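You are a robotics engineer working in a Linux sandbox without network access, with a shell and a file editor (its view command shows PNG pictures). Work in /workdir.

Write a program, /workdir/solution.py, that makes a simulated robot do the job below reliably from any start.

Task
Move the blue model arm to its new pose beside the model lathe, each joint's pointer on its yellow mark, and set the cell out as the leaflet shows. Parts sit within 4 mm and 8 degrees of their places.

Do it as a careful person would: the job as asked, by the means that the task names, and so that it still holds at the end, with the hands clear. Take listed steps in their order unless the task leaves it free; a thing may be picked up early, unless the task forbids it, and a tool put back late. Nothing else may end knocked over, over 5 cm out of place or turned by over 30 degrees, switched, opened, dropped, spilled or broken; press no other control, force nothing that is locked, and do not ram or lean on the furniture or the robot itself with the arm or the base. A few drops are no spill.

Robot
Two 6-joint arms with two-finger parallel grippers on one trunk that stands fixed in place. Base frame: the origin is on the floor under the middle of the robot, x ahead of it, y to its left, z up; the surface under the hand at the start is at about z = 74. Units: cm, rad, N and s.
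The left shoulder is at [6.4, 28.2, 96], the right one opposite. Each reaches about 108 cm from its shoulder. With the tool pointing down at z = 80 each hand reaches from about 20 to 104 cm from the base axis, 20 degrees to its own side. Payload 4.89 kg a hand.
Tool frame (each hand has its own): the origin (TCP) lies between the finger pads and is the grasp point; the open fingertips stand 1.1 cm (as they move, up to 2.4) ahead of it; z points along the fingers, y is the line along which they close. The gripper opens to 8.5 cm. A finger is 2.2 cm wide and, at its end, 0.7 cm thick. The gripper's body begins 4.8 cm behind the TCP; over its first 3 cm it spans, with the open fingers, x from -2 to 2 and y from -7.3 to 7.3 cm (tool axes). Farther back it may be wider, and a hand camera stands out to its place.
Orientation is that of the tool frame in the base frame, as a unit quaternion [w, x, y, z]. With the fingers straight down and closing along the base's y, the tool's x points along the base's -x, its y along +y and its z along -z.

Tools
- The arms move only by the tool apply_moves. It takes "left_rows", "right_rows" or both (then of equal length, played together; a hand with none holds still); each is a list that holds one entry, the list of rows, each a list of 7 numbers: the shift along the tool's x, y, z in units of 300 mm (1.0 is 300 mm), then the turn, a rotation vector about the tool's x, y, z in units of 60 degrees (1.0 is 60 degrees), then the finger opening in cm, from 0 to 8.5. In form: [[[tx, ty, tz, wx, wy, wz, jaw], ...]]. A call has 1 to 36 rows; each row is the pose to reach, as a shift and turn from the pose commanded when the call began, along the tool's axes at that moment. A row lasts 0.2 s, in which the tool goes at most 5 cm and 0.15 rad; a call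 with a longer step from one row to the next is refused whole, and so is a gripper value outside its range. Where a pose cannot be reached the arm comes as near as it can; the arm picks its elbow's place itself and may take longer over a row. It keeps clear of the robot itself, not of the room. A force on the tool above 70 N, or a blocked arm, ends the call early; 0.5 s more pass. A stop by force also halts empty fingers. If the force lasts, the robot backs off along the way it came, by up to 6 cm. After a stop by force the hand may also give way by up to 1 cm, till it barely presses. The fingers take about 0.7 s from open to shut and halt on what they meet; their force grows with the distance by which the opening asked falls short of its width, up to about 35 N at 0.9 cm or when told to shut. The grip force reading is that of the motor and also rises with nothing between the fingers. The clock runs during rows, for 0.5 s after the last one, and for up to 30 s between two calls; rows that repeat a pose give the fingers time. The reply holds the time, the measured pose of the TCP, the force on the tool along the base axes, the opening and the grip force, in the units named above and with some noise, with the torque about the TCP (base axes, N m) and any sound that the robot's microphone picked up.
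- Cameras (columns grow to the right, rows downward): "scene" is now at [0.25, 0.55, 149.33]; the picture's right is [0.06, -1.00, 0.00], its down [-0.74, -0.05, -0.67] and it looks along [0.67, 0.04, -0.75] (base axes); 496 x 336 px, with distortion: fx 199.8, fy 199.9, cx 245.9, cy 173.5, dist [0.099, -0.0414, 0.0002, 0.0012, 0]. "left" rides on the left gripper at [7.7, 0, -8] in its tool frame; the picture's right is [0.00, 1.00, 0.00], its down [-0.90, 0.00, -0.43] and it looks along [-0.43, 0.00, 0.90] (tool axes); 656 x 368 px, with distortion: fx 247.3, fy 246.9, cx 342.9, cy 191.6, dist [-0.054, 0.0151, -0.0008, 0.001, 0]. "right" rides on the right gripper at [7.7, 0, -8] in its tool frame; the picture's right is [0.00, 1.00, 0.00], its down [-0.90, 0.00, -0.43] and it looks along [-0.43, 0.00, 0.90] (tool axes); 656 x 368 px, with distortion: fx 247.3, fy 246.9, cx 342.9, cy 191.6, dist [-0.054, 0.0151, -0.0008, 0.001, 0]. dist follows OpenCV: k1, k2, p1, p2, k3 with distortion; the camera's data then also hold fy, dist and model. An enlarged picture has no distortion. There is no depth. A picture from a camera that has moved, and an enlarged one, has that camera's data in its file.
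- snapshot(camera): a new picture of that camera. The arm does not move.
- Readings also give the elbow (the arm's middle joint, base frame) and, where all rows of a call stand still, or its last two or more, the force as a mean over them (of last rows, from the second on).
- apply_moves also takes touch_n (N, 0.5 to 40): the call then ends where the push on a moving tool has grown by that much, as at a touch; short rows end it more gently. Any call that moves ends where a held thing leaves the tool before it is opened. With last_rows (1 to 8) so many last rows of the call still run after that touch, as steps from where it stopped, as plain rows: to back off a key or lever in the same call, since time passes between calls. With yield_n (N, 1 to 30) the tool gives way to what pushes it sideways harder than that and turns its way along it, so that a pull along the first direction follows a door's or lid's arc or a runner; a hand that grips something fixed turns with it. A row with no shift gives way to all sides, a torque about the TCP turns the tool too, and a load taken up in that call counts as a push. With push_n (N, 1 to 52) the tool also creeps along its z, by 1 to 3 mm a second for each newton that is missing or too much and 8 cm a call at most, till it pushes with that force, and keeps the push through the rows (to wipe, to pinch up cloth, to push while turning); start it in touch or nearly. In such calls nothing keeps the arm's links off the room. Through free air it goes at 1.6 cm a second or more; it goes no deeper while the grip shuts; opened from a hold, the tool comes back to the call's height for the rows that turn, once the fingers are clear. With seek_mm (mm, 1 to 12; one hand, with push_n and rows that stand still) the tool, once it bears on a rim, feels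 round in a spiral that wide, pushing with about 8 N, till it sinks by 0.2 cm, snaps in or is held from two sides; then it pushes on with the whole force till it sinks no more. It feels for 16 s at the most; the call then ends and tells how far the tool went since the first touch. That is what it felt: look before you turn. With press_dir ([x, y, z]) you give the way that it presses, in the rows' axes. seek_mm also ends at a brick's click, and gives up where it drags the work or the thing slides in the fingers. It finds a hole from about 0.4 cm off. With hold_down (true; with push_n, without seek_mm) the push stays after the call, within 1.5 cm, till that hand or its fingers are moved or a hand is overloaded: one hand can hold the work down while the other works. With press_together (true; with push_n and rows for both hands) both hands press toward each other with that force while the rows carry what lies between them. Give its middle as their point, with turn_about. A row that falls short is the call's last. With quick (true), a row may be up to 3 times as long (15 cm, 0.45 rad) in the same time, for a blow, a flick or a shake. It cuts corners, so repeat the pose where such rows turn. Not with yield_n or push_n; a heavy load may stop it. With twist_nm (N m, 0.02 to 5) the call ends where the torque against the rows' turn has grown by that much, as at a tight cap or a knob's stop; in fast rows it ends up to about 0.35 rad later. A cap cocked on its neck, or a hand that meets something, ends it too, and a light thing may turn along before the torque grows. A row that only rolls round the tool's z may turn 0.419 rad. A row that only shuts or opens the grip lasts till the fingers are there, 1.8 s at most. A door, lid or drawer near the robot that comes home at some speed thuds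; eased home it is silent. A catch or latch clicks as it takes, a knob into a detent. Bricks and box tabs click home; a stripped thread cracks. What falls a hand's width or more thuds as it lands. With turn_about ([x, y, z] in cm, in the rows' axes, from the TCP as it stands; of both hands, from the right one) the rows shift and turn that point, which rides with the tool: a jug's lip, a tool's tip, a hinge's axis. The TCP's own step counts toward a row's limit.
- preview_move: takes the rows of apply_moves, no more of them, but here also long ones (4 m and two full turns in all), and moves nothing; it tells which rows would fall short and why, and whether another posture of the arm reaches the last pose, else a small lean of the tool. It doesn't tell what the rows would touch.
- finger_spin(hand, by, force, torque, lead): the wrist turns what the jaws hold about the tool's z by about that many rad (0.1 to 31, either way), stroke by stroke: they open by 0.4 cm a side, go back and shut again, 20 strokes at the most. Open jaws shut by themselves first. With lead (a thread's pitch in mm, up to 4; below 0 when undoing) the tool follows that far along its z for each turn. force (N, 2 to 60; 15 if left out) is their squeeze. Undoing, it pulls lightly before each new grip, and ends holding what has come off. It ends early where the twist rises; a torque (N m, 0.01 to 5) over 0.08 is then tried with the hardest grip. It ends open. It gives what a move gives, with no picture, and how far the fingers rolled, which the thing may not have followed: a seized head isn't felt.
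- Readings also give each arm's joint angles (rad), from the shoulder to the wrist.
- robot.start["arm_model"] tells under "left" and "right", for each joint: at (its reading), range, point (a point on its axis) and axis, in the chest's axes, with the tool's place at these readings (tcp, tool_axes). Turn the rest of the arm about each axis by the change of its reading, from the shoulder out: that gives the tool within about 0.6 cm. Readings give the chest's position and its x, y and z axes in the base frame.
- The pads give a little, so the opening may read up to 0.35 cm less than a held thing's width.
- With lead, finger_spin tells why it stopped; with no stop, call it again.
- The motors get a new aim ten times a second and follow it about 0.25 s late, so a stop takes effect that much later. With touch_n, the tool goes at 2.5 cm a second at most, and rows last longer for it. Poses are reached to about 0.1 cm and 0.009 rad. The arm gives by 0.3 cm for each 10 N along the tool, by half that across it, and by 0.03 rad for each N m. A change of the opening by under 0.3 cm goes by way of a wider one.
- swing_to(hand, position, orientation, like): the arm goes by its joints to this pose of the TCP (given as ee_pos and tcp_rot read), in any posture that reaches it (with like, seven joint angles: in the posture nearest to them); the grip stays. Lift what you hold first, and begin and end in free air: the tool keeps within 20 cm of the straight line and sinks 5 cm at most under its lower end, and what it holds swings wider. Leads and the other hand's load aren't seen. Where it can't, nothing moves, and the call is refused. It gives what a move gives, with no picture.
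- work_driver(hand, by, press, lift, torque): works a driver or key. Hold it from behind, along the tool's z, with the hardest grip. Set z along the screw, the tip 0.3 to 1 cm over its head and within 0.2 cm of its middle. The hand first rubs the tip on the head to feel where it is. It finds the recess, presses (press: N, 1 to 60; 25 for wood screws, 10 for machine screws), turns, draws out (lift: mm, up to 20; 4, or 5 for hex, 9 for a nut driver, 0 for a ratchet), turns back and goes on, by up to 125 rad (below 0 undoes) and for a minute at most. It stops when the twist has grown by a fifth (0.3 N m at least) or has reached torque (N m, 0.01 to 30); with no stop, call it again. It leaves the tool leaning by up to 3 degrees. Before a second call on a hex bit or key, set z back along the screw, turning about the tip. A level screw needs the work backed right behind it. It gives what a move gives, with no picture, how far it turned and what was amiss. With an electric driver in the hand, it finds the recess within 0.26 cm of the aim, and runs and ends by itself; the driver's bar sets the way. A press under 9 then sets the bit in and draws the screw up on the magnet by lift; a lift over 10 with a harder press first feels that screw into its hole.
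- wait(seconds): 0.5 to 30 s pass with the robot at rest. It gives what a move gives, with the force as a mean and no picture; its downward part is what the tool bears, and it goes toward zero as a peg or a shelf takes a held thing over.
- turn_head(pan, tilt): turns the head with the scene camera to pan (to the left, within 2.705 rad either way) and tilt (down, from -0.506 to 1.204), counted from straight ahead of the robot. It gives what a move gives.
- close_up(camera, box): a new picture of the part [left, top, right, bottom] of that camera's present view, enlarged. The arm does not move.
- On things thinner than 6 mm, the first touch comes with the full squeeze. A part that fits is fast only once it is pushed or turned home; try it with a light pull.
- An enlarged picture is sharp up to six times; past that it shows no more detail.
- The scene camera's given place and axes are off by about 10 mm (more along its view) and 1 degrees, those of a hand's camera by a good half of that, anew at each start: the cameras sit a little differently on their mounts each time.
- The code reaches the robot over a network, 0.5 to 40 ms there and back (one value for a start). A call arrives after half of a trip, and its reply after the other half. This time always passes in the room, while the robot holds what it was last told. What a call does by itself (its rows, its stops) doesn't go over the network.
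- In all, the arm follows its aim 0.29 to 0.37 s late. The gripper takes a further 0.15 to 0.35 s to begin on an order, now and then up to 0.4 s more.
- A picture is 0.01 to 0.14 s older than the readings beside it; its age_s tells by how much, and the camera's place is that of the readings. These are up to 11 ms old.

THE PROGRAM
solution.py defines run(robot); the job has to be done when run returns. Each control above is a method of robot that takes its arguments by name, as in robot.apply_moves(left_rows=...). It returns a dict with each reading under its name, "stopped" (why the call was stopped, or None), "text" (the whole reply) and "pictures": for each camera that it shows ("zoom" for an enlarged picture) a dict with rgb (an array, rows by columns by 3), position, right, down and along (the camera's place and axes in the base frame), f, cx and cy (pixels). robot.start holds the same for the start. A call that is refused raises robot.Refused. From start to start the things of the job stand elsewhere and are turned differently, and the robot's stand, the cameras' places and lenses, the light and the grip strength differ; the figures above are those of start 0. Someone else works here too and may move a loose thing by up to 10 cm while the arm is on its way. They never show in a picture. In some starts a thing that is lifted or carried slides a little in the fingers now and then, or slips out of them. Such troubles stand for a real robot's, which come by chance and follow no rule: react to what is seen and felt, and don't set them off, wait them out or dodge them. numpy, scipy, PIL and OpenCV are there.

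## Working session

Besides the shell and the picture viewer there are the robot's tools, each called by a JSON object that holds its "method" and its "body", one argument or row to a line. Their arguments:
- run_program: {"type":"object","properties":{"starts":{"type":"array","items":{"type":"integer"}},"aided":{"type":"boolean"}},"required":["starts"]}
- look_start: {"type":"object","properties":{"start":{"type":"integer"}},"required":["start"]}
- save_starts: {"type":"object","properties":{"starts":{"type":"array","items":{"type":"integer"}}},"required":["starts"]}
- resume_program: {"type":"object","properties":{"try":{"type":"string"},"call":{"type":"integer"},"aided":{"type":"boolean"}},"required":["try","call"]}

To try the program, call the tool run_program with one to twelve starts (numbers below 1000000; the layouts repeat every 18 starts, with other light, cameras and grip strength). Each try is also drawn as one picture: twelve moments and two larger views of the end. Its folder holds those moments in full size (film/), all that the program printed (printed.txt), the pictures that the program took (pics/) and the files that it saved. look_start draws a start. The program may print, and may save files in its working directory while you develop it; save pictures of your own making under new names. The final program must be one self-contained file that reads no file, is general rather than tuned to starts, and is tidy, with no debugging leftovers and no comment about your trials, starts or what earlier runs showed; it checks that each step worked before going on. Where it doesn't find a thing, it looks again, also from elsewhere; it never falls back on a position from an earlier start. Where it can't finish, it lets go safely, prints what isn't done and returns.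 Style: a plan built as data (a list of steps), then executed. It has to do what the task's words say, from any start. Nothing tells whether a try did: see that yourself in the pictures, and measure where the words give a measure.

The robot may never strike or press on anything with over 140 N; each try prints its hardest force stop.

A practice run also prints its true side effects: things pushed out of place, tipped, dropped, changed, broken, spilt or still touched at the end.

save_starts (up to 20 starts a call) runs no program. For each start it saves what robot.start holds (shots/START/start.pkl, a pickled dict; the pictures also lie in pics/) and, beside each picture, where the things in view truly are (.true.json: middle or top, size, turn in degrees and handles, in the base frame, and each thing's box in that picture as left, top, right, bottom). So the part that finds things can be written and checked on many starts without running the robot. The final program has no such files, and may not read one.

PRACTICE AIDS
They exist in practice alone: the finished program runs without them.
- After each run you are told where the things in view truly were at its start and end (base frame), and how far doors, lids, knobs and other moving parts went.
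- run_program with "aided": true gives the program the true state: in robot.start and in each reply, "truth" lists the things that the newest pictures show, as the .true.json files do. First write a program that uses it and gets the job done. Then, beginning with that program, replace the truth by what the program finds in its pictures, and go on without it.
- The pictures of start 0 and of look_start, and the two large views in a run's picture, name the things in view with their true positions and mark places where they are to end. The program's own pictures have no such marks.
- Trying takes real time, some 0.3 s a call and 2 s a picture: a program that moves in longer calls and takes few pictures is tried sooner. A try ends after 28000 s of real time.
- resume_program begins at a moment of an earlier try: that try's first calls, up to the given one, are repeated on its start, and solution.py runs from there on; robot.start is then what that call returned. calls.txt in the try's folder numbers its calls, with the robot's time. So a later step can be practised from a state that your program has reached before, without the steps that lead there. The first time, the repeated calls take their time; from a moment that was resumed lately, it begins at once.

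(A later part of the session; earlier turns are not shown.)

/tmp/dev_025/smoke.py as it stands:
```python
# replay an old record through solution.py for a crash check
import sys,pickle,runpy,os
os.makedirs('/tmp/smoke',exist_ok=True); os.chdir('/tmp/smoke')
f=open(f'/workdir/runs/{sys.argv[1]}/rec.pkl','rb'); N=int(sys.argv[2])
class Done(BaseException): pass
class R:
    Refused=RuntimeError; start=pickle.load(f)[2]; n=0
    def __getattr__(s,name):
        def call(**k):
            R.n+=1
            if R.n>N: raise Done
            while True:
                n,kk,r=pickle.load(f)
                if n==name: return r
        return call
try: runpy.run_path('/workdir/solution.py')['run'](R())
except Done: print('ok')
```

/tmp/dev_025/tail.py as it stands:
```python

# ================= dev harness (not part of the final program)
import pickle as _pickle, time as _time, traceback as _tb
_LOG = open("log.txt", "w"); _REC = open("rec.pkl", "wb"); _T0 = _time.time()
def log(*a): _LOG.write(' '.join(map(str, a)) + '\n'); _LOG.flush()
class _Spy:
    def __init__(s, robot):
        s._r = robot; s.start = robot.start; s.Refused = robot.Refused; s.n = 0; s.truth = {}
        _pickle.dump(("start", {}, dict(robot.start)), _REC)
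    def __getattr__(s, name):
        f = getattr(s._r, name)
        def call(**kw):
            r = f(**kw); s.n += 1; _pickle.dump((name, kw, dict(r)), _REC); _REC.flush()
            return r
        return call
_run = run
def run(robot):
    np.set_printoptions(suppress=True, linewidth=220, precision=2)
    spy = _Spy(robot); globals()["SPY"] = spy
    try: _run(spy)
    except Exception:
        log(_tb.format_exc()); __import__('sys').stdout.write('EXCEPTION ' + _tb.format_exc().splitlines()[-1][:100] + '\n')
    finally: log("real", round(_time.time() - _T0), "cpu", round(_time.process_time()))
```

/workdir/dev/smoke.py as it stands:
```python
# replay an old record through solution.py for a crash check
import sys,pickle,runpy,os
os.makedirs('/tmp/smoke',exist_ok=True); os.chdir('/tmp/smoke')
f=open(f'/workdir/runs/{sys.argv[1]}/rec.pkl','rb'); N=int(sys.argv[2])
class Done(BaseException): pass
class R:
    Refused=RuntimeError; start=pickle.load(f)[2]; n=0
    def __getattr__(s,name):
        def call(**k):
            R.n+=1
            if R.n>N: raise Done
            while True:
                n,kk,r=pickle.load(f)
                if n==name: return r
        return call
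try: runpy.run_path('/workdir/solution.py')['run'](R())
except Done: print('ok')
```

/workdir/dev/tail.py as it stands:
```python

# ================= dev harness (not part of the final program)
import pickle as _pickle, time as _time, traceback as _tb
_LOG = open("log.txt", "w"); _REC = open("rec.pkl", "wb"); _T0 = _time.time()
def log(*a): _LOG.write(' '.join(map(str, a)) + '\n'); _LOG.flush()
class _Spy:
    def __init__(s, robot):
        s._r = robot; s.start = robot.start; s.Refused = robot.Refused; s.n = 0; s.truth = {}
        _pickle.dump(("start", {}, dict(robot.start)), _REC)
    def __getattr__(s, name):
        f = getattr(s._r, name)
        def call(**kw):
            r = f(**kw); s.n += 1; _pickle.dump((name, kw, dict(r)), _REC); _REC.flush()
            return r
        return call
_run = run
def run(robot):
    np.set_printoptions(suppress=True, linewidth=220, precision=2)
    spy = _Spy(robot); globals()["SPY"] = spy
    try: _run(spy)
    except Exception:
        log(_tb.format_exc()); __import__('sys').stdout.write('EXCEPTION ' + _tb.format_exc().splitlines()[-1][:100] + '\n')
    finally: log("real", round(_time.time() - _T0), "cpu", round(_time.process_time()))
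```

{"method": "resume_program", "body": {
  "try": "025_start123",
  "call": 413,
  "aided": true
}}

```text
start 123: the program ran to its end; ended at 1885 s after 435 calls; force stops 0; side effects: none; picture: runs/029_start123/film.png
truly, at the start (base frame, cm): model plinth middle [47.5, -30.6, 75.6], turned -161.0 degrees; model station middle [65.3, -32.1, 77.9], turned 1.0 degrees; model drilling machine middle [80.2, -25.4, 82.2], turned 1.0 degrees; model magazine middle [55.9, 36.2, 77.5], turned 17.0 degrees; model fence middle [77.8, 30.5, 79.0], turned -91.0 degrees; model fence middle [66.6, 42.1, 79.0], turned -108.0 degrees; blue model arm middle [65.5, 15.2, 76.3], turned -78.0 degrees; model forearm middle [65.2, 16.3, 87.9], turned to 60.0 degrees (shut -75.0, open 60.0); model upper arm middle [64.8, 18.4, 86.9], turned to -30.0 degrees (shut -60.0, open 75.0); model wrist middle [66.4, 10.7, 84.0], turned to 15.0 degrees (shut -90.0, open 90.0); model turret middle [65.5, 15.2, 80.3], turned to 0.0 degrees (shut -165.0, open 165.0)
truly, at the end (base frame, cm): model plinth middle [55.5, -2.5, 76.8], turned -89.0 degrees; model station middle [61.5, -10.0, 79.1], turned -90.0 degrees; model drilling machine middle [72.8, -11.5, 83.4], turned -90.0 degrees; model magazine middle [53.5, 7.0, 78.7], turned -90.0 degrees; model fence middle [56.0, -15.5, 80.2], turned 90.0 degrees; model fence middle [56.0, 24.3, 80.2], turned -90.0 degrees; blue model arm middle [55.5, -2.5, 78.5], turned -88.0 degrees
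truly, parts that move: model forearm turns from -75 (shut) to 60 (open) degrees: 60 at the start, 9.7 to 60 on the way, 16 at the end; model upper arm turns from -60 (shut) to 75 (open) degrees: -30 at the start, -30 to 34.5 on the way, 30.6 at the end; model wrist turns from -90 (shut) to 90 (open) degrees: 15 at the start, -45 to 15 on the way, -44.8 at the end; model turret turns from -165 (shut) to 165 (open) degrees: 0 at the start, 0 to 134.2 on the way, 134.2 at the end
2 troubles; The cell is set out.
```

```bash
cd /workdir && grep "LAID\|STEP\|PRINT\|next_carry\|> perform\|< examine fence\|< grip\|TROUBLE\|SLID" runs/029_start123/log.txt | sed 's/{.name.: .model fence., .centre.: .56.0, -15.5[^}]*}//' | cut -c1-200
```

```text
   9 t 930.4 c    3  < examine fence [-37.11   2.65  -1.2 ] yaw 162.0 lean 0.0  ERR [ 0.02 -0.01  0.    0.01] true tilt 0 seated None doubtful False
  19 t 956.3 c    6  < grip gap 0.55
  32 t 981.3 c   10  LAID [, {'name': 'model fence', 'centre': [61.0, 24.8, 76.0], 'size': [2.2, 10.0, 10.0], 'yaw': -88.0, 'tilt': 79, 'foot_top_z': [74.0, 78.1]}]
  32 t 981.3 c   10  === STEP find the parts
  39 t 995.6 c   15  === STEP set the left fence on its pegs
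  41 t1004.8 c   28    < next_carry [second fence left g30 to [-29.   -6.5   3.8] 180 cost -0.1]
  41 t1004.8 c   28    > perform [second fence left g30 to [-29.   -6.5   3.8] 180 cost -0.1]
  50 t1036.5 c   29      < grip gap 0.88
  76 t1081.5 c   34      < examine fence [-29.09  -6.59   3.8 ] yaw -179.9 lean 90.0  ERR [-5.02  0.07  5.    0.08] true tilt 90 seated None doubtful False
  76 t1081.5 c   34  === STEP set the left fence on its pegs
  79 t1088.1 c   35    < next_carry [second fence left g22 to [-19.37  -8.     0.  ] 180 cost 2.1]
  79 t1088.1 c   35    > perform [second fence left g22 to [-19.37  -8.     0.  ] 180 cost 2.1]
  87 t1108.1 c   36      < grip gap 0.56
 111 t1145.9 c   43      < examine fence [-19.35  -7.97   0.  ] yaw 179.9 lean 0.0  ERR [-0.    0.03  0.   -0.07] true tilt 0 seated (-19.37, -8, 0) doubtful False
 111 t1145.9 c   43  === STEP look the cell over
 120 t1164.9 c   44    < examine fence [20.47 -8.07  0.  ] yaw 179.9 lean 0.0  ERR [-0.09  0.01  0.   -0.06] true tilt 0 seated (20.5, -8, 0) doubtful False
 150 t1239.4 c   53    < examine fence [-19.34  -8.     0.  ] yaw 179.9 lean 0.0  ERR [-0.03  0.02  0.   -0.09] true tilt 0 seated (-19.37, -8, 0) doubtful False
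 152 t1246.0 c   53  === STEP turn the shoulder and the elbow to their marks
 161 t1267.3 c   55      < grip gap 5.62
 172 t1291.8 c   59    < grip gap 1.62
 181 t1315.5 c   63  PRINT turn the wrist to its mark: dev: pretend
 183 t1325.2 c   63  === STEP make room round the arm
 186 t1340.3 c   69  > perform [magazine right g6 to [-29.  -14.   -1.2] -0 cost 3.2]
 195 t1368.4 c   71    < grip gap 2.16
 230 t1426.8 c   82  PRINT turn the wrist to its mark: dev: pretend
 230 t1426.8 c   82  === STEP make room round the arm
 232 t1437.1 c   85  > perform [first fence left g12 to [ 37.  -14.   -1.2] -0 cost 0.2]
 240 t1460.6 c   87    < grip gap 0.56
 274 t1518.6 c   95    < examine fence [ 37.02 -13.92  -1.2 ] yaw 0.1 lean 0.0  ERR [-0.04 -0.04  0.    0.08] true tilt 0 seated None doubtful False
 274 t1518.6 c   95  === STEP turn the wrist to its mark
 284 t1540.7 c   97      < grip gap 5.62
 293 t1562.9 c   99    < grip gap 2.07
 302 t1587.0 c  104  === STEP let go of the arm
 312 t1624.8 c  110  === STEP set the magazine on its pegs
 314 t1637.6 c  114    < next_carry [magazine right g4 to [ -2.  -10.5   0. ] 0 cost 0.9]
 314 t1637.6 c  114    > perform [magazine right g4 to [ -2.  -10.5   0. ] 0 cost 0.9]
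 324 t1666.7 c  116      < grip gap 2.15
 356 t1712.2 c  126  === STEP set the right fence on its pegs
 359 t1720.0 c  127    < next_carry [first fence left g3 to [20.5 -8.   0. ] 0 cost -0.9]
 359 t1720.0 c  127    > perform [first fence left g3 to [20.5 -8.   0. ] 0 cost -0.9]
 368 t1743.5 c  129      < grip gap 0.59
 394 t1782.0 c  136      < examine fence [20.47 -7.96  0.  ] yaw 0.1 lean 0.0  ERR [0.02 0.01 0.   0.06] true tilt 0 seated (20.5, -8, 0) doubtful False
 394 t1782.0 c  136  === STEP look the cell over
 403 t1803.5 c  137    < examine fence [20.45 -8.01  0.  ] yaw -0.2 lean 0.0  ERR [-0.03  0.03  0.   -0.16] true tilt 0 seated (20.5, -8, 0) doubtful False
 433 t1878.0 c  146    < examine fence [-19.35  -7.98   0.  ] yaw 180.0 lean 0.0  ERR [-0.01  0.03  0.   -0.04] true tilt 0 seated (-19.37, -8, 0) doubtful False
 435 t1884.8 c  146  PRINT The cell is set out.
```

View /workdir/runs/029_start123/film.png

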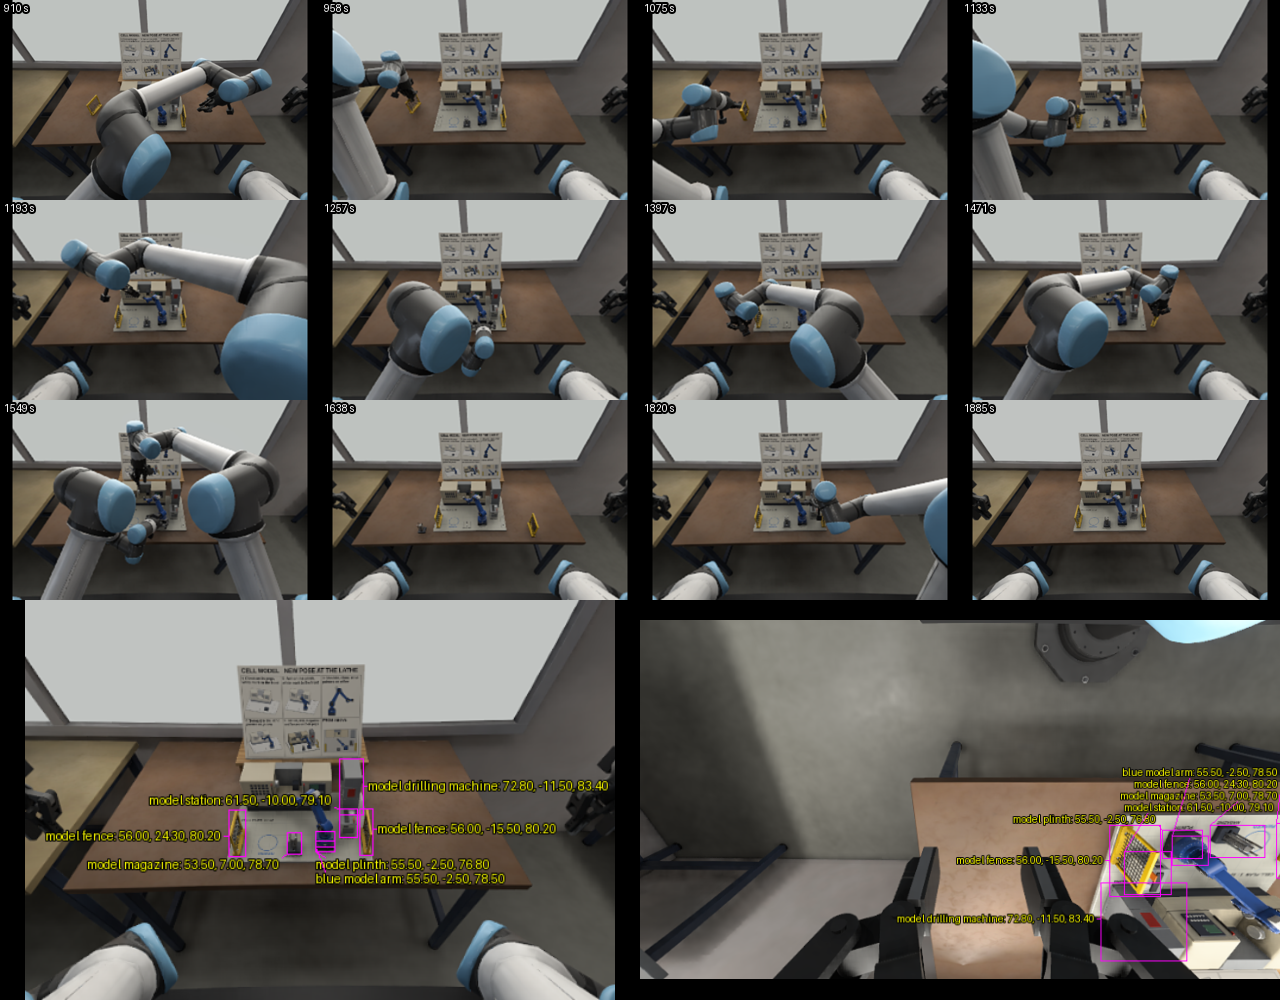

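```bash
cd /workdir; cat /tmp/par.sh; nproc; (time /tmp/par.sh /tmp/b1.py "8 0 1 2 3 4 5 6 7" "14 9 10 11 12 13 15 16 17") 2>&1 | cut -c1-260 | tail -60
```

```text
#!/bin/bash
# par.sh script argsA -- argsB
s=$1; export OMP_NUM_THREADS=1 OPENBLAS_NUM_THREADS=1
python3 $s $2 > /tmp/o1 2>&1 & python3 $s $3 > /tmp/o2 2>&1; wait; cat /tmp/o1 /tmp/o2
2
8 [64  5] pliL0:0.8 armL23:0.9>(-10,-8) armL0:-0.6 hold0:2.5 0/2 2/2 1/5 staL0:-0.8 driR0:0.0 magL7:1.8 firL0:4.0 secL0:-1.0 57s
0 [64  5] pliL6:1.5 armL0:-0.9 hold0:2.5 0/2 4/2 2/2 1/5 staR0:0.4 driR0:0.6 magL7:2.2 firL3:4.0 secL0:-1.1 23s
1 [64 -5] pliR0:2.4 armR0:-1.0 hold0:2.5 0/2 2/2 1/5 staR2:2.3 driR0:0.8 magL4:1.1 firL0:5.7 secL0:-1.5 31s
2 [ 74 -10] pliR3:1.1 armR0:-0.0 hold0:2.5 0/2 0/2 2/2 1/5 staR0:0.6 driR0:-0.1 magL1:2.2 firL4:5.9 secL0:-1.2 29s
3 [64 10] pliL0:0.4 armL2:2.2 hold0:2.5 0/2 2/2 3/5 staR0:-0.5 driR0:-0.5 magL10:2.3 firL3:4.0 secL0:-1.0 26s
4 [64  0] pliL3:1.2 armL0:-0.3 hold0:2.5 0/2 2/2 1/5 staR0:0.3 driR0:-0.6 magL1:1.8 secL0:4.0 firL0:-1.1 24s
5 [ 74 -10] pliR0:0.0 armL2:-2.0>(-11,-8) armR0:-0.5 hold0:2.5 0/2 2/2 1/5 staR1:3.1 driR0:-0.4 magR7:1.0 firL1:5.9 secL0:-1.2 111s
6 [59 -5] pliR0:0.2 armL1:1.9 hold0:2.5 0/2 2/2 1/5 staR1:4.3 driR3:-2.2>(29,2) driR0:-0.3 magR4:1.2 firL0:4.2 secL0:-1.1 29s
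7 [69 -5] pliR7:1.8 armL0:2.8 hold0:2.5 0/2 2/2 1/5 staR0:-0.1 driR3:-2.4>(37,18) driR0:0.1 magL0:3.2 firL0:4.3 secL0:-0.8 39s
14 [79  0] pliR3:2.5 armR62:-1.8>(-10,-2) armL2:0.6 hold0:2.5 0/2 2/2 7/5 staR0:0.5 driR0:-0.8 magL4:1.4 secL3:4.8 firL0:-0.8 110s
9 [64  5] armL0:-2.4>(-1,-2) pliR9:1.7 armL0:-1.7 hold0:2.5 0/2 2/2 1/5 staR0:-0.6 driR3:1.1 magL4:0.4 firL3:4.3 secL0:-1.0 28s
10 [69 10] pliR3:0.7 armL0:0.4 hold0:2.5 0/2 2/2 3/5 staL3:0.9 driR0:-0.5 magL4:1.4 secL0:4.1 firL0:-1.3 18s
11 [59 10] pliL0:2.1 armL13:1.0 hold0:2.5 0/2 2/2 1/5 staL0:-0.9 driR0:-0.7 magL10:2.6 firL3:4.5 secL0:-1.3 29s
12 [69 -5] pliR1:1.4 armL0:0.2 hold0:2.5 0/2 2/2 1/5 staR0:-0.7 driR0:-0.1 magL4:1.3 firL3:5.0 secL0:-1.3 28s
13 [59  5] pliL3:0.7 armL1:0.2 hold0:2.5 0/2 2/2 1/5 staL0:0.2 driR3:1.1 magL7:1.2 firL0:5.0 secL0:-1.0 25s
15 [64  5] pliL0:1.0 armR116:1.2 hold0:2.5 0/2 2/2 1/5 staR0:0.1 driR0:-0.6 magL4:1.1 firL2:6.3 secL0:-1.0 26s
16 [64  0] armL0:-2.3>(-1,-2) pliL9:1.7 armL0:-1.7 hold0:2.5 0/2 2/2 1/5 staR8:1.1 driR0:0.7 magL1:2.1 firL3:4.2 secL0:-1.0 28s
17 [69 10] pliR7:2.1 armL1:-0.0 hold0:2.5 0/2 1/2 2/2 3/5 staL0:-0.2 driR0:0.3 magL1:0.5 firL0:6.1 secL0:-1.3 23s

real	6m22.080s
user	10m48.455s
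sys	0m49.561s
```

```bash
cd /workdir && ./build.sh dev/dbg.py dev/tail.py && python3 dev/smoke.py 024_start101 45 2>&1 | tail -3; rm -rf /tmp/dev_030; cp -r dev /tmp/dev_030
```

```text
2132 solution.py
ok
```

{"method": "run_program", "body": {
  "starts": [124,125,126,127,128,129,130,131,132,133,134,135],
  "aided": true
}}

```text
start 124: the program ran to its end; ended at 1162 s after 532 calls; force stops 0; side effects: none; picture: runs/030_start124/film.png
truly, at the start (base frame, cm): model plinth middle [50.3, -35.0, 75.6], turned 70.0 degrees; model station middle [62.3, -38.5, 77.9], turned -76.0 degrees; model drilling machine middle [74.5, -34.0, 82.2], turned 71.0 degrees; model magazine middle [71.0, 41.1, 77.5], turned -76.0 degrees; model fence middle [61.6, 27.9, 79.0], turned -74.0 degrees; model fence middle [79.0, 30.1, 79.0], turned -65.0 degrees; blue model arm middle [60.7, -4.5, 76.3], turned -179.0 degrees; model forearm middle [61.8, -4.5, 87.9], turned to 60.0 degrees (shut -75.0, open 60.0); model upper arm middle [64.0, -4.4, 86.9], turned to -30.0 degrees (shut -60.0, open 75.0); model wrist middle [56.1, -4.5, 84.0], turned to 15.0 degrees (shut -90.0, open 90.0); model turret middle [60.7, -4.5, 80.3], turned to 0.0 degrees (shut -165.0, open 165.0); model leaflet middle [95.9, 0.0, 98.3], turned -90.0 degrees
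truly, at the end (base frame, cm): model plinth middle [55.5, -7.5, 76.8], turned -90.0 degrees; model station middle [61.5, -15.0, 79.1], turned -90.0 degrees; model drilling machine middle [72.8, -16.5, 83.4], turned -90.0 degrees; model magazine middle [53.5, 2.0, 78.7], turned -90.0 degrees; model fence middle [56.0, -20.5, 80.2], turned -90.0 degrees; model fence middle [56.0, 19.3, 80.2], turned -90.0 degrees; blue model arm middle [55.5, -7.4, 78.5], turned -90.0 degrees
truly, parts that move: model forearm turns from -75 (shut) to 60 (open) degrees: 60 at the start, 14.8 to 60 on the way, 15.4 at the end; model upper arm turns from -60 (shut) to 75 (open) degrees: -30 at the start, -30.1 to 30.7 on the way, 30.6 at the end; model wrist turns from -90 (shut) to 90 (open) degrees: 15 at the start, -45.8 to 15.2 on the way, -44.8 at the end; model turret turns from -165 (shut) to 165 (open) degrees: 0 at the start, -0.7 to 134.9 on the way, 134.9 at the end
0 troubles; The cell is set out.

start 125: the program ran to its end; ended at 1105 s after 509 calls; force stops 0; side effects: none; picture: runs/030_start125/film.png
truly, at the start (base frame, cm): model plinth middle [55.4, -34.7, 75.6], turned -123.0 degrees; model station middle [62.3, -24.1, 77.9], turned -155.0 degrees; model drilling machine middle [74.1, -36.2, 82.2], turned -164.0 degrees; model magazine middle [54.6, 37.0, 77.5], turned -85.0 degrees; model fence middle [72.7, 33.1, 79.0], turned -102.0 degrees; model fence middle [79.2, 38.5, 79.0], turned -83.0 degrees; blue model arm middle [65.5, 13.1, 76.3], turned 22.0 degrees; model forearm middle [64.4, 12.7, 87.9], turned to 60.0 degrees (shut -75.0, open 60.0); model upper arm middle [62.4, 11.9, 86.9], turned to -30.0 degrees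 (shut -60.0, open 75.0); model wrist middle [69.7, 14.9, 84.0], turned to 15.0 degrees (shut -90.0, open 90.0); model turret middle [65.5, 13.1, 80.3], turned to 0.0 degrees (shut -165.0, open 165.0)
truly, at the end (base frame, cm): model plinth middle [60.5, -2.5, 76.8], turned -90.0 degrees; model station middle [66.5, -10.0, 79.1], turned -90.0 degrees; model drilling machine middle [77.8, -11.5, 83.4], turned -90.0 degrees; model magazine middle [58.5, 7.0, 78.7], turned -90.0 degrees; model fence middle [61.0, -15.5, 80.2], turned -90.0 degrees; model fence middle [61.0, 24.3, 80.2], turned -90.0 degrees; blue model arm middle [60.4, -2.5, 78.5], turned -90.0 degrees
truly, parts that move: model forearm turns from -75 (shut) to 60 (open) degrees: 60 at the start, 14.6 to 60 on the way, 15.5 at the end; model upper arm turns from -60 (shut) to 75 (open) degrees: -30 at the start, -30.1 to 31 on the way, 30.6 at the end; model wrist turns from -90 (shut) to 90 (open) degrees: 15 at the start, -46.4 to 15.2 on the way, -44.8 at the end; model turret turns from -165 (shut) to 165 (open) degrees: 0 at the start, -0.3 to 134.9 on the way, 134.9 at the end
0 troubles; The cell is set out.

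start 126: the program ran to its end; ended at 1121 s after 532 calls; force stops 0; side effects: none; picture: runs/030_start126/film.png
truly, at the start (base frame, cm): model plinth middle [51.5, -25.0, 75.6], turned 116.0 degrees; model station middle [55.8, -38.9, 77.9], turned -74.0 degrees; model drilling machine middle [65.9, -25.4, 82.2], turned 112.0 degrees; model magazine middle [81.8, 33.2, 77.5], turned 146.0 degrees; model fence middle [59.6, 35.9, 79.0], turned -88.0 degrees; model fence middle [66.0, 45.2, 79.0], turned -111.0 degrees; blue model arm middle [58.7, 17.4, 76.3], turned -83.0 degrees; model forearm middle [58.6, 18.5, 87.9], turned to 60.0 degrees (shut -75.0, open 60.0); model upper arm middle [58.3, 20.6, 86.9], turned to -30.0 degrees (shut -60.0, open 75.0); model wrist middle [59.3, 12.8, 84.0], turned to 15.0 degrees (shut -90.0, open 90.0); model turret middle [58.7, 17.4, 80.3], turned to 0.0 degrees (shut -165.0, open 165.0)
truly, at the end (base frame, cm): model plinth middle [55.5, -2.5, 76.8], turned -90.0 degrees; model station middle [61.5, -10.0, 79.1], turned -90.0 degrees; model drilling machine middle [72.8, -11.5, 83.4], turned -90.0 degrees; model magazine middle [53.5, 7.0, 78.7], turned 90.0 degrees; model fence middle [56.0, -15.5, 80.2], turned -90.0 degrees; model fence middle [56.0, 24.3, 80.2], turned -90.0 degrees; blue model arm middle [55.4, -2.5, 78.5], turned -90.0 degrees
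truly, parts that move: model forearm turns from -75 (shut) to 60 (open) degrees: 60 at the start, 14.8 to 60 on the way, 15.4 at the end; model upper arm turns from -60 (shut) to 75 (open) degrees: -30 at the start, -30 to 31.1 on the way, 30.5 at the end; model wrist turns from -90 (shut) to 90 (open) degrees: 15 at the start, -47 to 15.1 on the way, -44.8 at the end; model turret turns from -165 (shut) to 165 (open) degrees: 0 at the start, -0.1 to 135.1 on the way, 135 at the end
1 troubles; The cell is set out.

start 127: the program ran to its end; ended at 1064 s after 494 calls; force stops 0; side effects: none; picture: runs/030_start127/film.png
truly, at the start (base frame, cm): model plinth middle [70.6, -31.9, 75.6], turned 64.0 degrees; model station middle [65.9, -41.1, 77.9], turned 14.0 degrees; model drilling machine middle [76.9, -43.0, 82.2], turned 65.0 degrees; model magazine middle [52.0, 26.7, 77.5], turned -142.0 degrees; model fence middle [75.0, 24.8, 79.0], turned -119.0 degrees; model fence middle [62.8, 28.9, 79.0], turned -117.0 degrees; blue model arm middle [58.5, 6.0, 76.3], turned -49.0 degrees; model forearm middle [57.7, 6.9, 87.9], turned to 60.0 degrees (shut -75.0, open 60.0); model upper arm middle [56.3, 8.5, 86.9], turned to -30.0 degrees (shut -60.0, open 75.0); model wrist middle [61.5, 2.6, 84.0], turned to 15.0 degrees (shut -90.0, open 90.0); model turret middle [58.5, 6.0, 80.3], turned to 0.0 degrees (shut -165.0, open 165.0)
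truly, at the end (base frame, cm): model plinth middle [55.5, -12.5, 76.8], turned -90.0 degrees; model station middle [61.5, -20.0, 79.1], turned -90.0 degrees; model drilling machine middle [72.8, -21.5, 83.4], turned -90.0 degrees; model magazine middle [53.5, -3.0, 78.7], turned -90.0 degrees; model fence middle [56.0, -25.5, 80.2], turned 90.0 degrees; model fence middle [56.0, 14.3, 80.2], turned -90.0 degrees; blue model arm middle [55.5, -12.5, 78.5], turned -91.0 degrees
truly, parts that move: model forearm turns from -75 (shut) to 60 (open) degrees: 60 at the start, 14.3 to 60 on the way, 15.3 at the end; model upper arm turns from -60 (shut) to 75 (open) degrees: -30 at the start, -30.2 to 30.6 on the way, 30.6 at the end; model wrist turns from -90 (shut) to 90 (open) degrees: 15 at the start, -46.8 to 15.2 on the way, -44.8 at the end; model turret turns from -165 (shut) to 165 (open) degrees: 0 at the start, -0.9 to 135.1 on the way, 135 at the end
0 troubles; The cell is set out.

start 128: the program ran to its end; ended at 1167 s after 544 calls; force stops 0; side effects: none; picture: runs/030_start128/film.png
truly, at the start (base frame, cm): model plinth middle [73.5, -37.4, 75.6], turned 132.0 degrees; model station middle [61.2, -47.4, 77.9], turned 22.0 degrees; model drilling machine middle [89.1, -46.3, 82.2], turned 41.0 degrees; model magazine middle [90.0, 21.2, 77.5], turned -66.0 degrees; model fence middle [80.7, 17.5, 79.0], turned -109.0 degrees; model fence middle [70.4, 31.0, 79.0], turned -106.0 degrees; blue model arm middle [71.0, -5.8, 76.3], turned 117.0 degrees; model wrist middle [68.9, -1.7, 84.0], turned to 15.0 degrees (shut -90.0, open 90.0); model forearm middle [71.5, -6.8, 87.9], turned to 60.0 degrees (shut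 -75.0, open 60.0); model upper arm middle [72.5, -8.7, 86.9], turned to -30.0 degrees (shut -60.0, open 75.0); model turret middle [71.0, -5.8, 80.3], turned to 0.0 degrees (shut -165.0, open 165.0)
truly, at the end (base frame, cm): model plinth middle [65.5, -17.5, 76.8], turned -90.0 degrees; model station middle [71.5, -25.0, 79.1], turned -90.0 degrees; model drilling machine middle [82.8, -26.5, 83.4], turned -90.0 degrees; model magazine middle [63.5, -7.9, 78.7], turned -90.0 degrees; model fence middle [66.0, -30.5, 80.2], turned -90.0 degrees; model fence middle [66.0, 9.3, 80.2], turned -90.0 degrees; blue model arm middle [65.5, -17.5, 78.5], turned -90.0 degrees
truly, parts that move: model wrist turns from -90 (shut) to 90 (open) degrees: 15 at the start, -47.9 to 15.1 on the way, -44.8 at the end; model forearm turns from -75 (shut) to 60 (open) degrees: 60 at the start, 14.6 to 60 on the way, 15.5 at the end; model upper arm turns from -60 (shut) to 75 (open) degrees: -30 at the start, -30.1 to 30.9 on the way, 30.6 at the end; model turret turns from -165 (shut) to 165 (open) degrees: 0 at the start, -0.5 to 134.8 on the way, 134.8 at the end
0 troubles; The cell is set out.

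start 129: the program ran to its end; ended at 1035 s after 492 calls; force stops 0; side effects: none; picture: runs/030_start129/film.png
truly, at the start (base frame, cm): model plinth middle [56.3, -18.6, 75.6], turned -24.0 degrees; model station middle [62.0, -29.7, 77.9], turned -102.0 degrees; model drilling machine middle [73.0, -24.3, 82.2], turned 16.0 degrees; model magazine middle [50.9, 44.2, 77.5], turned 36.0 degrees; model fence middle [55.4, 37.4, 79.0], turned -95.0 degrees; model fence middle [73.4, 48.6, 79.0], turned -58.0 degrees; blue model arm middle [78.1, 37.7, 75.1], turned -146.0 degrees; model forearm middle [79.3, 38.4, 86.7], turned to 60.0 degrees (shut -75.0, open 60.0); model wrist middle [74.5, 35.2, 82.9], turned to 15.3 degrees (shut -90.0, open 90.0); model upper arm middle [81.0, 39.6, 85.6], turned to -32.0 degrees (shut -60.0, open 75.0); model turret middle [78.1, 37.7, 79.1], turned to -0.0 degrees (shut -165.0, open 165.0)
truly, at the end (base frame, cm): model plinth middle [55.5, 2.5, 76.8], turned -90.0 degrees; model station middle [61.5, -5.0, 79.1], turned -90.0 degrees; model drilling machine middle [72.8, -6.5, 83.4], turned -90.0 degrees; model magazine middle [53.5, 12.0, 78.7], turned 90.0 degrees; model fence middle [56.0, -10.5, 80.2], turned -90.0 degrees; model fence middle [56.0, 29.3, 80.2], turned -90.0 degrees; blue model arm middle [55.4, 2.5, 78.5], turned -90.0 degrees
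truly, parts that move: model forearm turns from -75 (shut) to 60 (open) degrees: 60 at the start, 14.5 to 60 on the way, 16.4 at the end; model wrist turns from -90 (shut) to 90 (open) degrees: 15.3 at the start, -46.7 to 15.3 on the way, -44.8 at the end; model upper arm turns from -60 (shut) to 75 (open) degrees: -32 at the start, -32 to 32.8 on the way, 30.2 at the end; model turret turns from -165 (shut) to 165 (open) degrees: -0 at the start, -0.7 to 134.6 on the way, 134.6 at the end
0 troubles; The cell is set out.

start 130: the program ran to its end; ended at 1162 s after 527 calls; force stops 0; side effects: none; picture: runs/030_start130/film.png
truly, at the start (base frame, cm): model plinth middle [53.0, -28.0, 75.6], turned 136.0 degrees; model station middle [50.2, -40.7, 77.9], turned -1.0 degrees; model drilling machine middle [73.7, -33.0, 82.2], turned -156.0 degrees; model magazine middle [56.5, 41.6, 77.5], turned -6.0 degrees; model fence middle [76.2, 28.9, 79.0], turned -103.0 degrees; model fence middle [57.6, 29.3, 79.0], turned -96.0 degrees; blue model arm middle [55.8, 9.5, 76.3], turned 157.0 degrees; model forearm middle [56.9, 9.1, 87.9], turned to 60.0 degrees (shut -75.0, open 60.0); model upper arm middle [58.9, 8.2, 86.9], turned to -30.0 degrees (shut -60.0, open 75.0); model wrist middle [51.6, 11.3, 84.0], turned to 15.0 degrees (shut -90.0, open 90.0); model turret middle [55.8, 9.5, 80.3], turned to 0.0 degrees (shut -165.0, open 165.0)
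truly, at the end (base frame, cm): model plinth middle [55.5, -7.5, 76.8], turned -90.0 degrees; model station middle [61.5, -15.0, 79.1], turned -90.0 degrees; model drilling machine middle [72.8, -16.5, 83.4], turned -89.0 degrees; model magazine middle [53.5, 2.0, 78.7], turned -90.0 degrees; model fence middle [56.0, 19.3, 80.2], turned -90.0 degrees; model fence middle [56.0, -20.5, 80.2], turned -90.0 degrees; blue model arm middle [55.5, -7.5, 78.5], turned -90.0 degrees
truly, parts that move: model forearm turns from -75 (shut) to 60 (open) degrees: 60 at the start, 14.9 to 60 on the way, 15.5 at the end; model upper arm turns from -60 (shut) to 75 (open) degrees: -30 at the start, -30.2 to 31.4 on the way, 30.4 at the end; model wrist turns from -90 (shut) to 90 (open) degrees: 15 at the start, -46.7 to 15.1 on the way, -44.8 at the end; model turret turns from -165 (shut) to 165 (open) degrees: 0 at the start, -0.4 to 134.9 on the way, 134.9 at the end
1 troubles; The cell is set out.

start 131: the program ran to its end; ended at 1154 s after 517 calls; force stops 0; side effects: none; picture: runs/030_start131/film.png
truly, at the start (base frame, cm): model plinth middle [67.7, -41.0, 75.6], turned -41.0 degrees; model station middle [79.1, -53.3, 77.9], turned 4.0 degrees; model drilling machine middle [80.4, -42.6, 82.2], turned 25.0 degrees; model magazine middle [66.6, 23.5, 77.5], turned 168.0 degrees; model fence middle [80.0, 19.5, 79.0], turned -87.0 degrees; model fence middle [83.1, 26.5, 79.0], turned -78.0 degrees; blue model arm middle [74.4, 5.4, 76.3], turned 52.0 degrees; model forearm middle [73.7, 4.5, 87.9], turned to 60.0 degrees (shut -75.0, open 60.0); model upper arm middle [72.4, 2.8, 86.9], turned to -30.0 degrees (shut -60.0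, open 75.0); model wrist middle [77.2, 9.0, 84.0], turned to 15.0 degrees (shut -90.0, open 90.0); model turret middle [74.4, 5.4, 80.3], turned to 0.0 degrees (shut -165.0, open 165.0)
truly, at the end (base frame, cm): model plinth middle [65.5, -17.5, 76.8], turned -89.0 degrees; model station middle [71.5, -25.0, 79.1], turned -90.0 degrees; model drilling machine middle [82.8, -26.5, 83.4], turned -90.0 degrees; model magazine middle [63.5, -8.0, 78.7], turned 89.0 degrees; model fence middle [66.0, -30.5, 80.2], turned -90.0 degrees; model fence middle [66.0, 9.3, 80.2], turned -90.0 degrees; blue model arm middle [65.5, -17.5, 78.5], turned -88.0 degrees
truly, parts that move: model forearm turns from -75 (shut) to 60 (open) degrees: 60 at the start, 14.6 to 60 on the way, 15.5 at the end; model upper arm turns from -60 (shut) to 75 (open) degrees: -30 at the start, -30.5 to 30.9 on the way, 30.5 at the end; model wrist turns from -90 (shut) to 90 (open) degrees: 15 at the start, -47.6 to 15.1 on the way, -44.8 at the end; model turret turns from -165 (shut) to 165 (open) degrees: 0 at the start, -1.1 to 133.4 on the way, 133.4 at the end
1 troubles; The cell is set out.

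start 132: the program ran to its end; ended at 1104 s after 511 calls; force stops 0; side effects: none; picture: runs/030_start132/film.png
truly, at the start (base frame, cm): model plinth middle [45.5, -46.1, 75.6], turned -91.0 degrees; model station middle [75.5, -41.8, 77.9], turned 66.0 degrees; model drilling machine middle [72.0, -33.0, 82.2], turned 91.0 degrees; model magazine middle [50.0, 30.3, 77.5], turned -140.0 degrees; model fence middle [57.2, 24.0, 79.0], turned -87.0 degrees; model fence middle [67.2, 32.5, 79.0], turned -94.0 degrees; blue model arm middle [41.5, 5.5, 75.7], turned 80.0 degrees; model forearm middle [38.6, 4.2, 86.9], turned to 60.0 degrees (shut -75.0, open 60.0); model wrist middle [40.5, 9.9, 83.5], turned to 15.0 degrees (shut -90.0, open 90.0); model upper arm middle [38.4, 2.1, 85.8], turned to -31.3 degrees (shut -60.0, open 75.0); model turret middle [40.6, 5.5, 79.6], turned to -0.2 degrees (shut -165.0, open 165.0); model leaflet middle [90.8, -3.9, 98.3], turned -89.0 degrees
truly, at the end (base frame, cm): model plinth middle [50.5, -12.5, 76.8], turned -90.0 degrees; model station middle [56.5, -20.0, 79.1], turned -90.0 degrees; model drilling machine middle [67.8, -21.5, 83.4], turned -89.0 degrees; model magazine middle [48.5, -3.0, 78.7], turned -90.0 degrees; model fence middle [51.0, -25.5, 80.2], turned -90.0 degrees; model fence middle [51.0, 14.3, 80.2], turned -90.0 degrees; blue model arm middle [50.6, -12.5, 78.5], turned -90.0 degrees
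truly, parts that move: model forearm turns from -75 (shut) to 60 (open) degrees: 60 at the start, 14.6 to 60 on the way, 15.4 at the end; model wrist turns from -90 (shut) to 90 (open) degrees: 15 at the start, -47.1 to 15.2 on the way, -44.8 at the end; model upper arm turns from -60 (shut) to 75 (open) degrees: -31.3 at the start, -32.5 to 30.8 on the way, 30.5 at the end; model turret turns from -165 (shut) to 165 (open) degrees: -0.2 at the start, -0.9 to 135.1 on the way, 134.9 at the end
0 troubles; The cell is set out.

start 133: the program ran to its end; ended at 1157 s after 550 calls; force stops 0; side effects: none; picture: runs/030_start133/film.png
truly, at the start (base frame, cm): model plinth middle [74.6, -37.1, 75.6], turned 171.0 degrees; model station middle [66.6, -49.0, 77.9], turned -123.0 degrees; model drilling machine middle [88.0, -39.2, 82.2], turned 91.0 degrees; model magazine middle [84.1, 24.9, 77.5], turned -29.0 degrees; model fence middle [66.6, 20.7, 79.0], turned -97.0 degrees; model fence middle [83.0, 33.6, 79.0], turned -63.0 degrees; blue model arm middle [61.5, 30.5, 75.1], turned 89.0 degrees; model upper arm middle [61.5, 27.0, 85.6], turned to -32.0 degrees (shut -60.0, open 75.0); model forearm middle [61.5, 29.1, 86.7], turned to 60.0 degrees (shut -75.0, open 60.0); model wrist middle [61.6, 34.9, 82.9], turned to 15.3 degrees (shut -90.0, open 90.0); model turret middle [61.5, 30.5, 79.1], turned to -0.0 degrees (shut -165.0, open 165.0)
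truly, at the end (base frame, cm): model plinth middle [60.5, -12.5, 76.8], turned -90.0 degrees; model station middle [66.5, -20.0, 79.1], turned -91.0 degrees; model drilling machine middle [77.8, -21.5, 83.4], turned -90.0 degrees; model magazine middle [58.5, -3.0, 78.7], turned -90.0 degrees; model fence middle [61.0, -25.5, 80.2], turned -90.0 degrees; model fence middle [61.0, 14.3, 80.2], turned -90.0 degrees; blue model arm middle [60.5, -12.5, 78.5], turned -90.0 degrees
truly, parts that move: model upper arm turns from -60 (shut) to 75 (open) degrees: -32 at the start, -32.3 to 31.6 on the way, 30.5 at the end; model forearm turns from -75 (shut) to 60 (open) degrees: 60 at the start, 14.7 to 60 on the way, 15.5 at the end; model wrist turns from -90 (shut) to 90 (open) degrees: 15.3 at the start, -48.2 to 15.3 on the way, -44.8 at the end; model turret turns from -165 (shut) to 165 (open) degrees: -0 at the start, -0.3 to 134.9 on the way, 134.9 at the end
0 troubles; The cell is set out.

start 134: the program ran to its end; ended at 1219 s after 537 calls; force stops 0; side effects: none; picture: runs/030_start134/film.png
truly, at the start (base frame, cm): model plinth middle [52.5, -31.2, 75.6], turned -178.0 degrees; model station middle [61.6, -24.8, 77.9], turned -49.0 degrees; model drilling machine middle [73.3, -25.2, 82.2], turned 8.0 degrees; model magazine middle [81.7, 31.5, 77.5], turned 150.0 degrees; model fence middle [57.6, 32.1, 79.0], turned -112.0 degrees; model fence middle [68.0, 45.6, 79.0], turned -96.0 degrees; blue model arm middle [65.9, 5.0, 76.3], turned -165.0 degrees; model forearm middle [67.0, 5.3, 87.9], turned to 60.0 degrees (shut -75.0, open 60.0); model upper arm middle [69.0, 5.9, 86.9], turned to -30.0 degrees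 (shut -60.0, open 75.0); model wrist middle [61.4, 3.8, 84.0], turned to 15.0 degrees (shut -90.0, open 90.0); model turret middle [65.9, 5.0, 80.3], turned to 0.0 degrees (shut -165.0, open 165.0); model leaflet middle [95.9, 5.0, 98.3], turned -90.0 degrees
truly, at the end (base frame, cm): model plinth middle [55.5, -2.5, 76.8], turned -90.0 degrees; model station middle [61.5, -10.0, 79.1], turned -90.0 degrees; model drilling machine middle [72.8, -11.5, 83.4], turned -91.0 degrees; model magazine middle [53.5, 7.0, 78.7], turned 90.0 degrees; model fence middle [56.0, -15.5, 80.2], turned -90.0 degrees; model fence middle [56.0, 24.3, 80.2], turned -90.0 degrees; blue model arm middle [55.5, -2.4, 78.5], turned -90.0 degrees
truly, parts that move: model forearm turns from -75 (shut) to 60 (open) degrees: 60 at the start, 14.6 to 60 on the way, 15.4 at the end; model upper arm turns from -60 (shut) to 75 (open) degrees: -30 at the start, -30.2 to 30.6 on the way, 30.6 at the end; model wrist turns from -90 (shut) to 90 (open) degrees: 15 at the start, -47.3 to 15.4 on the way, -44.8 at the end; model turret turns from -165 (shut) to 165 (open) degrees: 0 at the start, -0.3 to 134.8 on the way, 134.8 at the end
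1 troubles; The cell is set out.

start 135: the program ran to its end; ended at 1190 s after 531 calls; force stops 0; side effects: none; picture: runs/030_start135/film.png
truly, at the start (base frame, cm): model plinth middle [63.2, -40.3, 75.6], turned 147.0 degrees; model station middle [64.3, -24.3, 77.9], turned -148.0 degrees; model drilling machine middle [78.2, -25.6, 82.2], turned 101.0 degrees; model magazine middle [53.8, 32.9, 77.5], turned -97.0 degrees; model fence middle [64.5, 35.3, 79.0], turned -77.0 degrees; model fence middle [64.7, 46.0, 79.0], turned -119.0 degrees; blue model arm middle [60.2, -2.1, 76.3], turned -129.0 degrees; model wrist middle [57.3, -5.7, 84.0], turned to 15.0 degrees (shut -90.0, open 90.0); model forearm middle [60.9, -1.2, 87.9], turned to 60.0 degrees (shut -75.0, open 60.0); model upper arm middle [62.2, 0.4, 86.9], turned to -30.0 degrees (shut -60.0, open 75.0); model turret middle [60.2, -2.1, 80.3], turned to 0.0 degrees (shut -165.0, open 165.0)
truly, at the end (base frame, cm): model plinth middle [55.5, -2.5, 76.8], turned -90.0 degrees; model station middle [61.5, -10.0, 79.1], turned -90.0 degrees; model drilling machine middle [72.8, -11.5, 83.4], turned -90.0 degrees; model magazine middle [53.5, 7.0, 78.7], turned -90.0 degrees; model fence middle [56.0, -15.5, 80.2], turned -90.0 degrees; model fence middle [56.0, 24.3, 80.2], turned -90.0 degrees; blue model arm middle [55.5, -2.4, 78.5], turned -90.0 degrees
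truly, parts that move: model wrist turns from -90 (shut) to 90 (open) degrees: 15 at the start, -47.2 to 15.6 on the way, -44.8 at the end; model forearm turns from -75 (shut) to 60 (open) degrees: 60 at the start, 15 to 60 on the way, 15.5 at the end; model upper arm turns from -60 (shut) to 75 (open) degrees: -30 at the start, -30.2 to 31.1 on the way, 30.5 at the end; model turret turns from -165 (shut) to 165 (open) degrees: 0 at the start, -1.2 to 135 on the way, 135 at the end
1 troubles; The cell is set out.
```

```bash
cd /workdir && grep -H "PRINT" runs/030_*/log.txt | grep -v "set out" | cut -c1-220; python3 dev/slips.py '030_*' | tail -20; for f in runs/030_*/log.txt; do tail -1 $f; done | tr '\n' ';'
```

```text
runs/030_start126/log.txt: 262 t 644.3 c  133  PRINT set the station on its pegs: the pictures do not show the station where it was
runs/030_start130/log.txt:  42 t 132.9 c   98  PRINT set the plinth on its pegs: the plinth stands 6.7 cm and 3 degrees from where it was seen
runs/030_start131/log.txt: 319 t 764.2 c  250  PRINT set the magazine on its pegs: the magazine stands 6.8 cm and 3 degrees from where it was seen
runs/030_start134/log.txt:  97 t 275.6 c  137  PRINT set the arm on the plinth: the scene camera does not show the magazine where it stood
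runs/030_start135/log.txt: 130 t 323.3 c  151  PRINT set the arm on the plinth: the scene camera does not show the first fence where it stood
30_start126 241 statio moved [0.  0.1 1.9] tilt 0 1 gap 4.93 4.96 F 26.4 dt 3.2 held 5.2 foot 74.1 
30_start127 102 odel a moved [-0.4 -0.   0.3] tilt 2 5 gap 2.07 2.07 F 20.6 dt 4.7 held 7.6 foot 76.8 
30_start128 382 fence moved [ 0.4 -0.1  0.4] tilt 0 3 gap 0.58 0.58 F 18.5 dt 4.4 held 6.7 foot 75.2 
30_start128 392 fence moved [ 1.  -0.1  1.6] tilt 0 0 gap 0.58 0.58 F 20.2 dt 2.4 held 19.1 foot 74.0 
30_start130 240 statio moved [ 0.2 -0.   2.1] tilt 0 0 gap 4.91 4.98 F 30.3 dt 3.2 held 12.0 foot 74.0 
30_start130 277 statio moved [ 0.1 -0.1  0.6] tilt 0 0 gap 6.51 6.57 F 29.4 dt 2.5 held 15.9 foot 77.7 
30_start130 364 magazi moved [ 0.7 -0.   2. ] tilt 0 0 gap 2.14 2.14 F 21.2 dt 3.1 held 32.0 foot 75.2 
30_start130 427 fence moved [-0.1 -0.1  0.5] tilt 0 0 gap 0.57 0.57 F 35.7 dt 3.4 held 44.2 foot 75.5 
30_start133 59 plinth moved [ 0.2 -0.1  0.7] tilt 0 2 gap 5.6 5.6 F 20.3 dt 2.7 held 17.9 foot 77.6 
30_start133 103 odel a moved [-0.1  0.1  0.4] tilt 0 1 gap 2.09 2.09 F 21.1 dt 2.9 held 21.9 foot 77.3 
30_start133 373 magazi moved [ 0.  -0.   0.5] tilt 0 0 gap 2.16 2.16 F 20.4 dt 2.5 held 28.6 foot 75.4 
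30_start133 440 fence moved [-0.   0.1  0.4] tilt 0 0 gap 0.57 0.57 F 33.8 dt 2.6 held 40.8 foot 75.7 
real 1912 cpu 205;real 2053 cpu 252;real 1871 cpu 186;real 1746 cpu 182;real 2052 cpu 248;real 1895 cpu 226;real 1955 cpu 225;real 2061 cpu 294;real 1879 cpu 199;real 2076 cpu 247;real 2091 cpu 273;real 2083 cpu 254;
```

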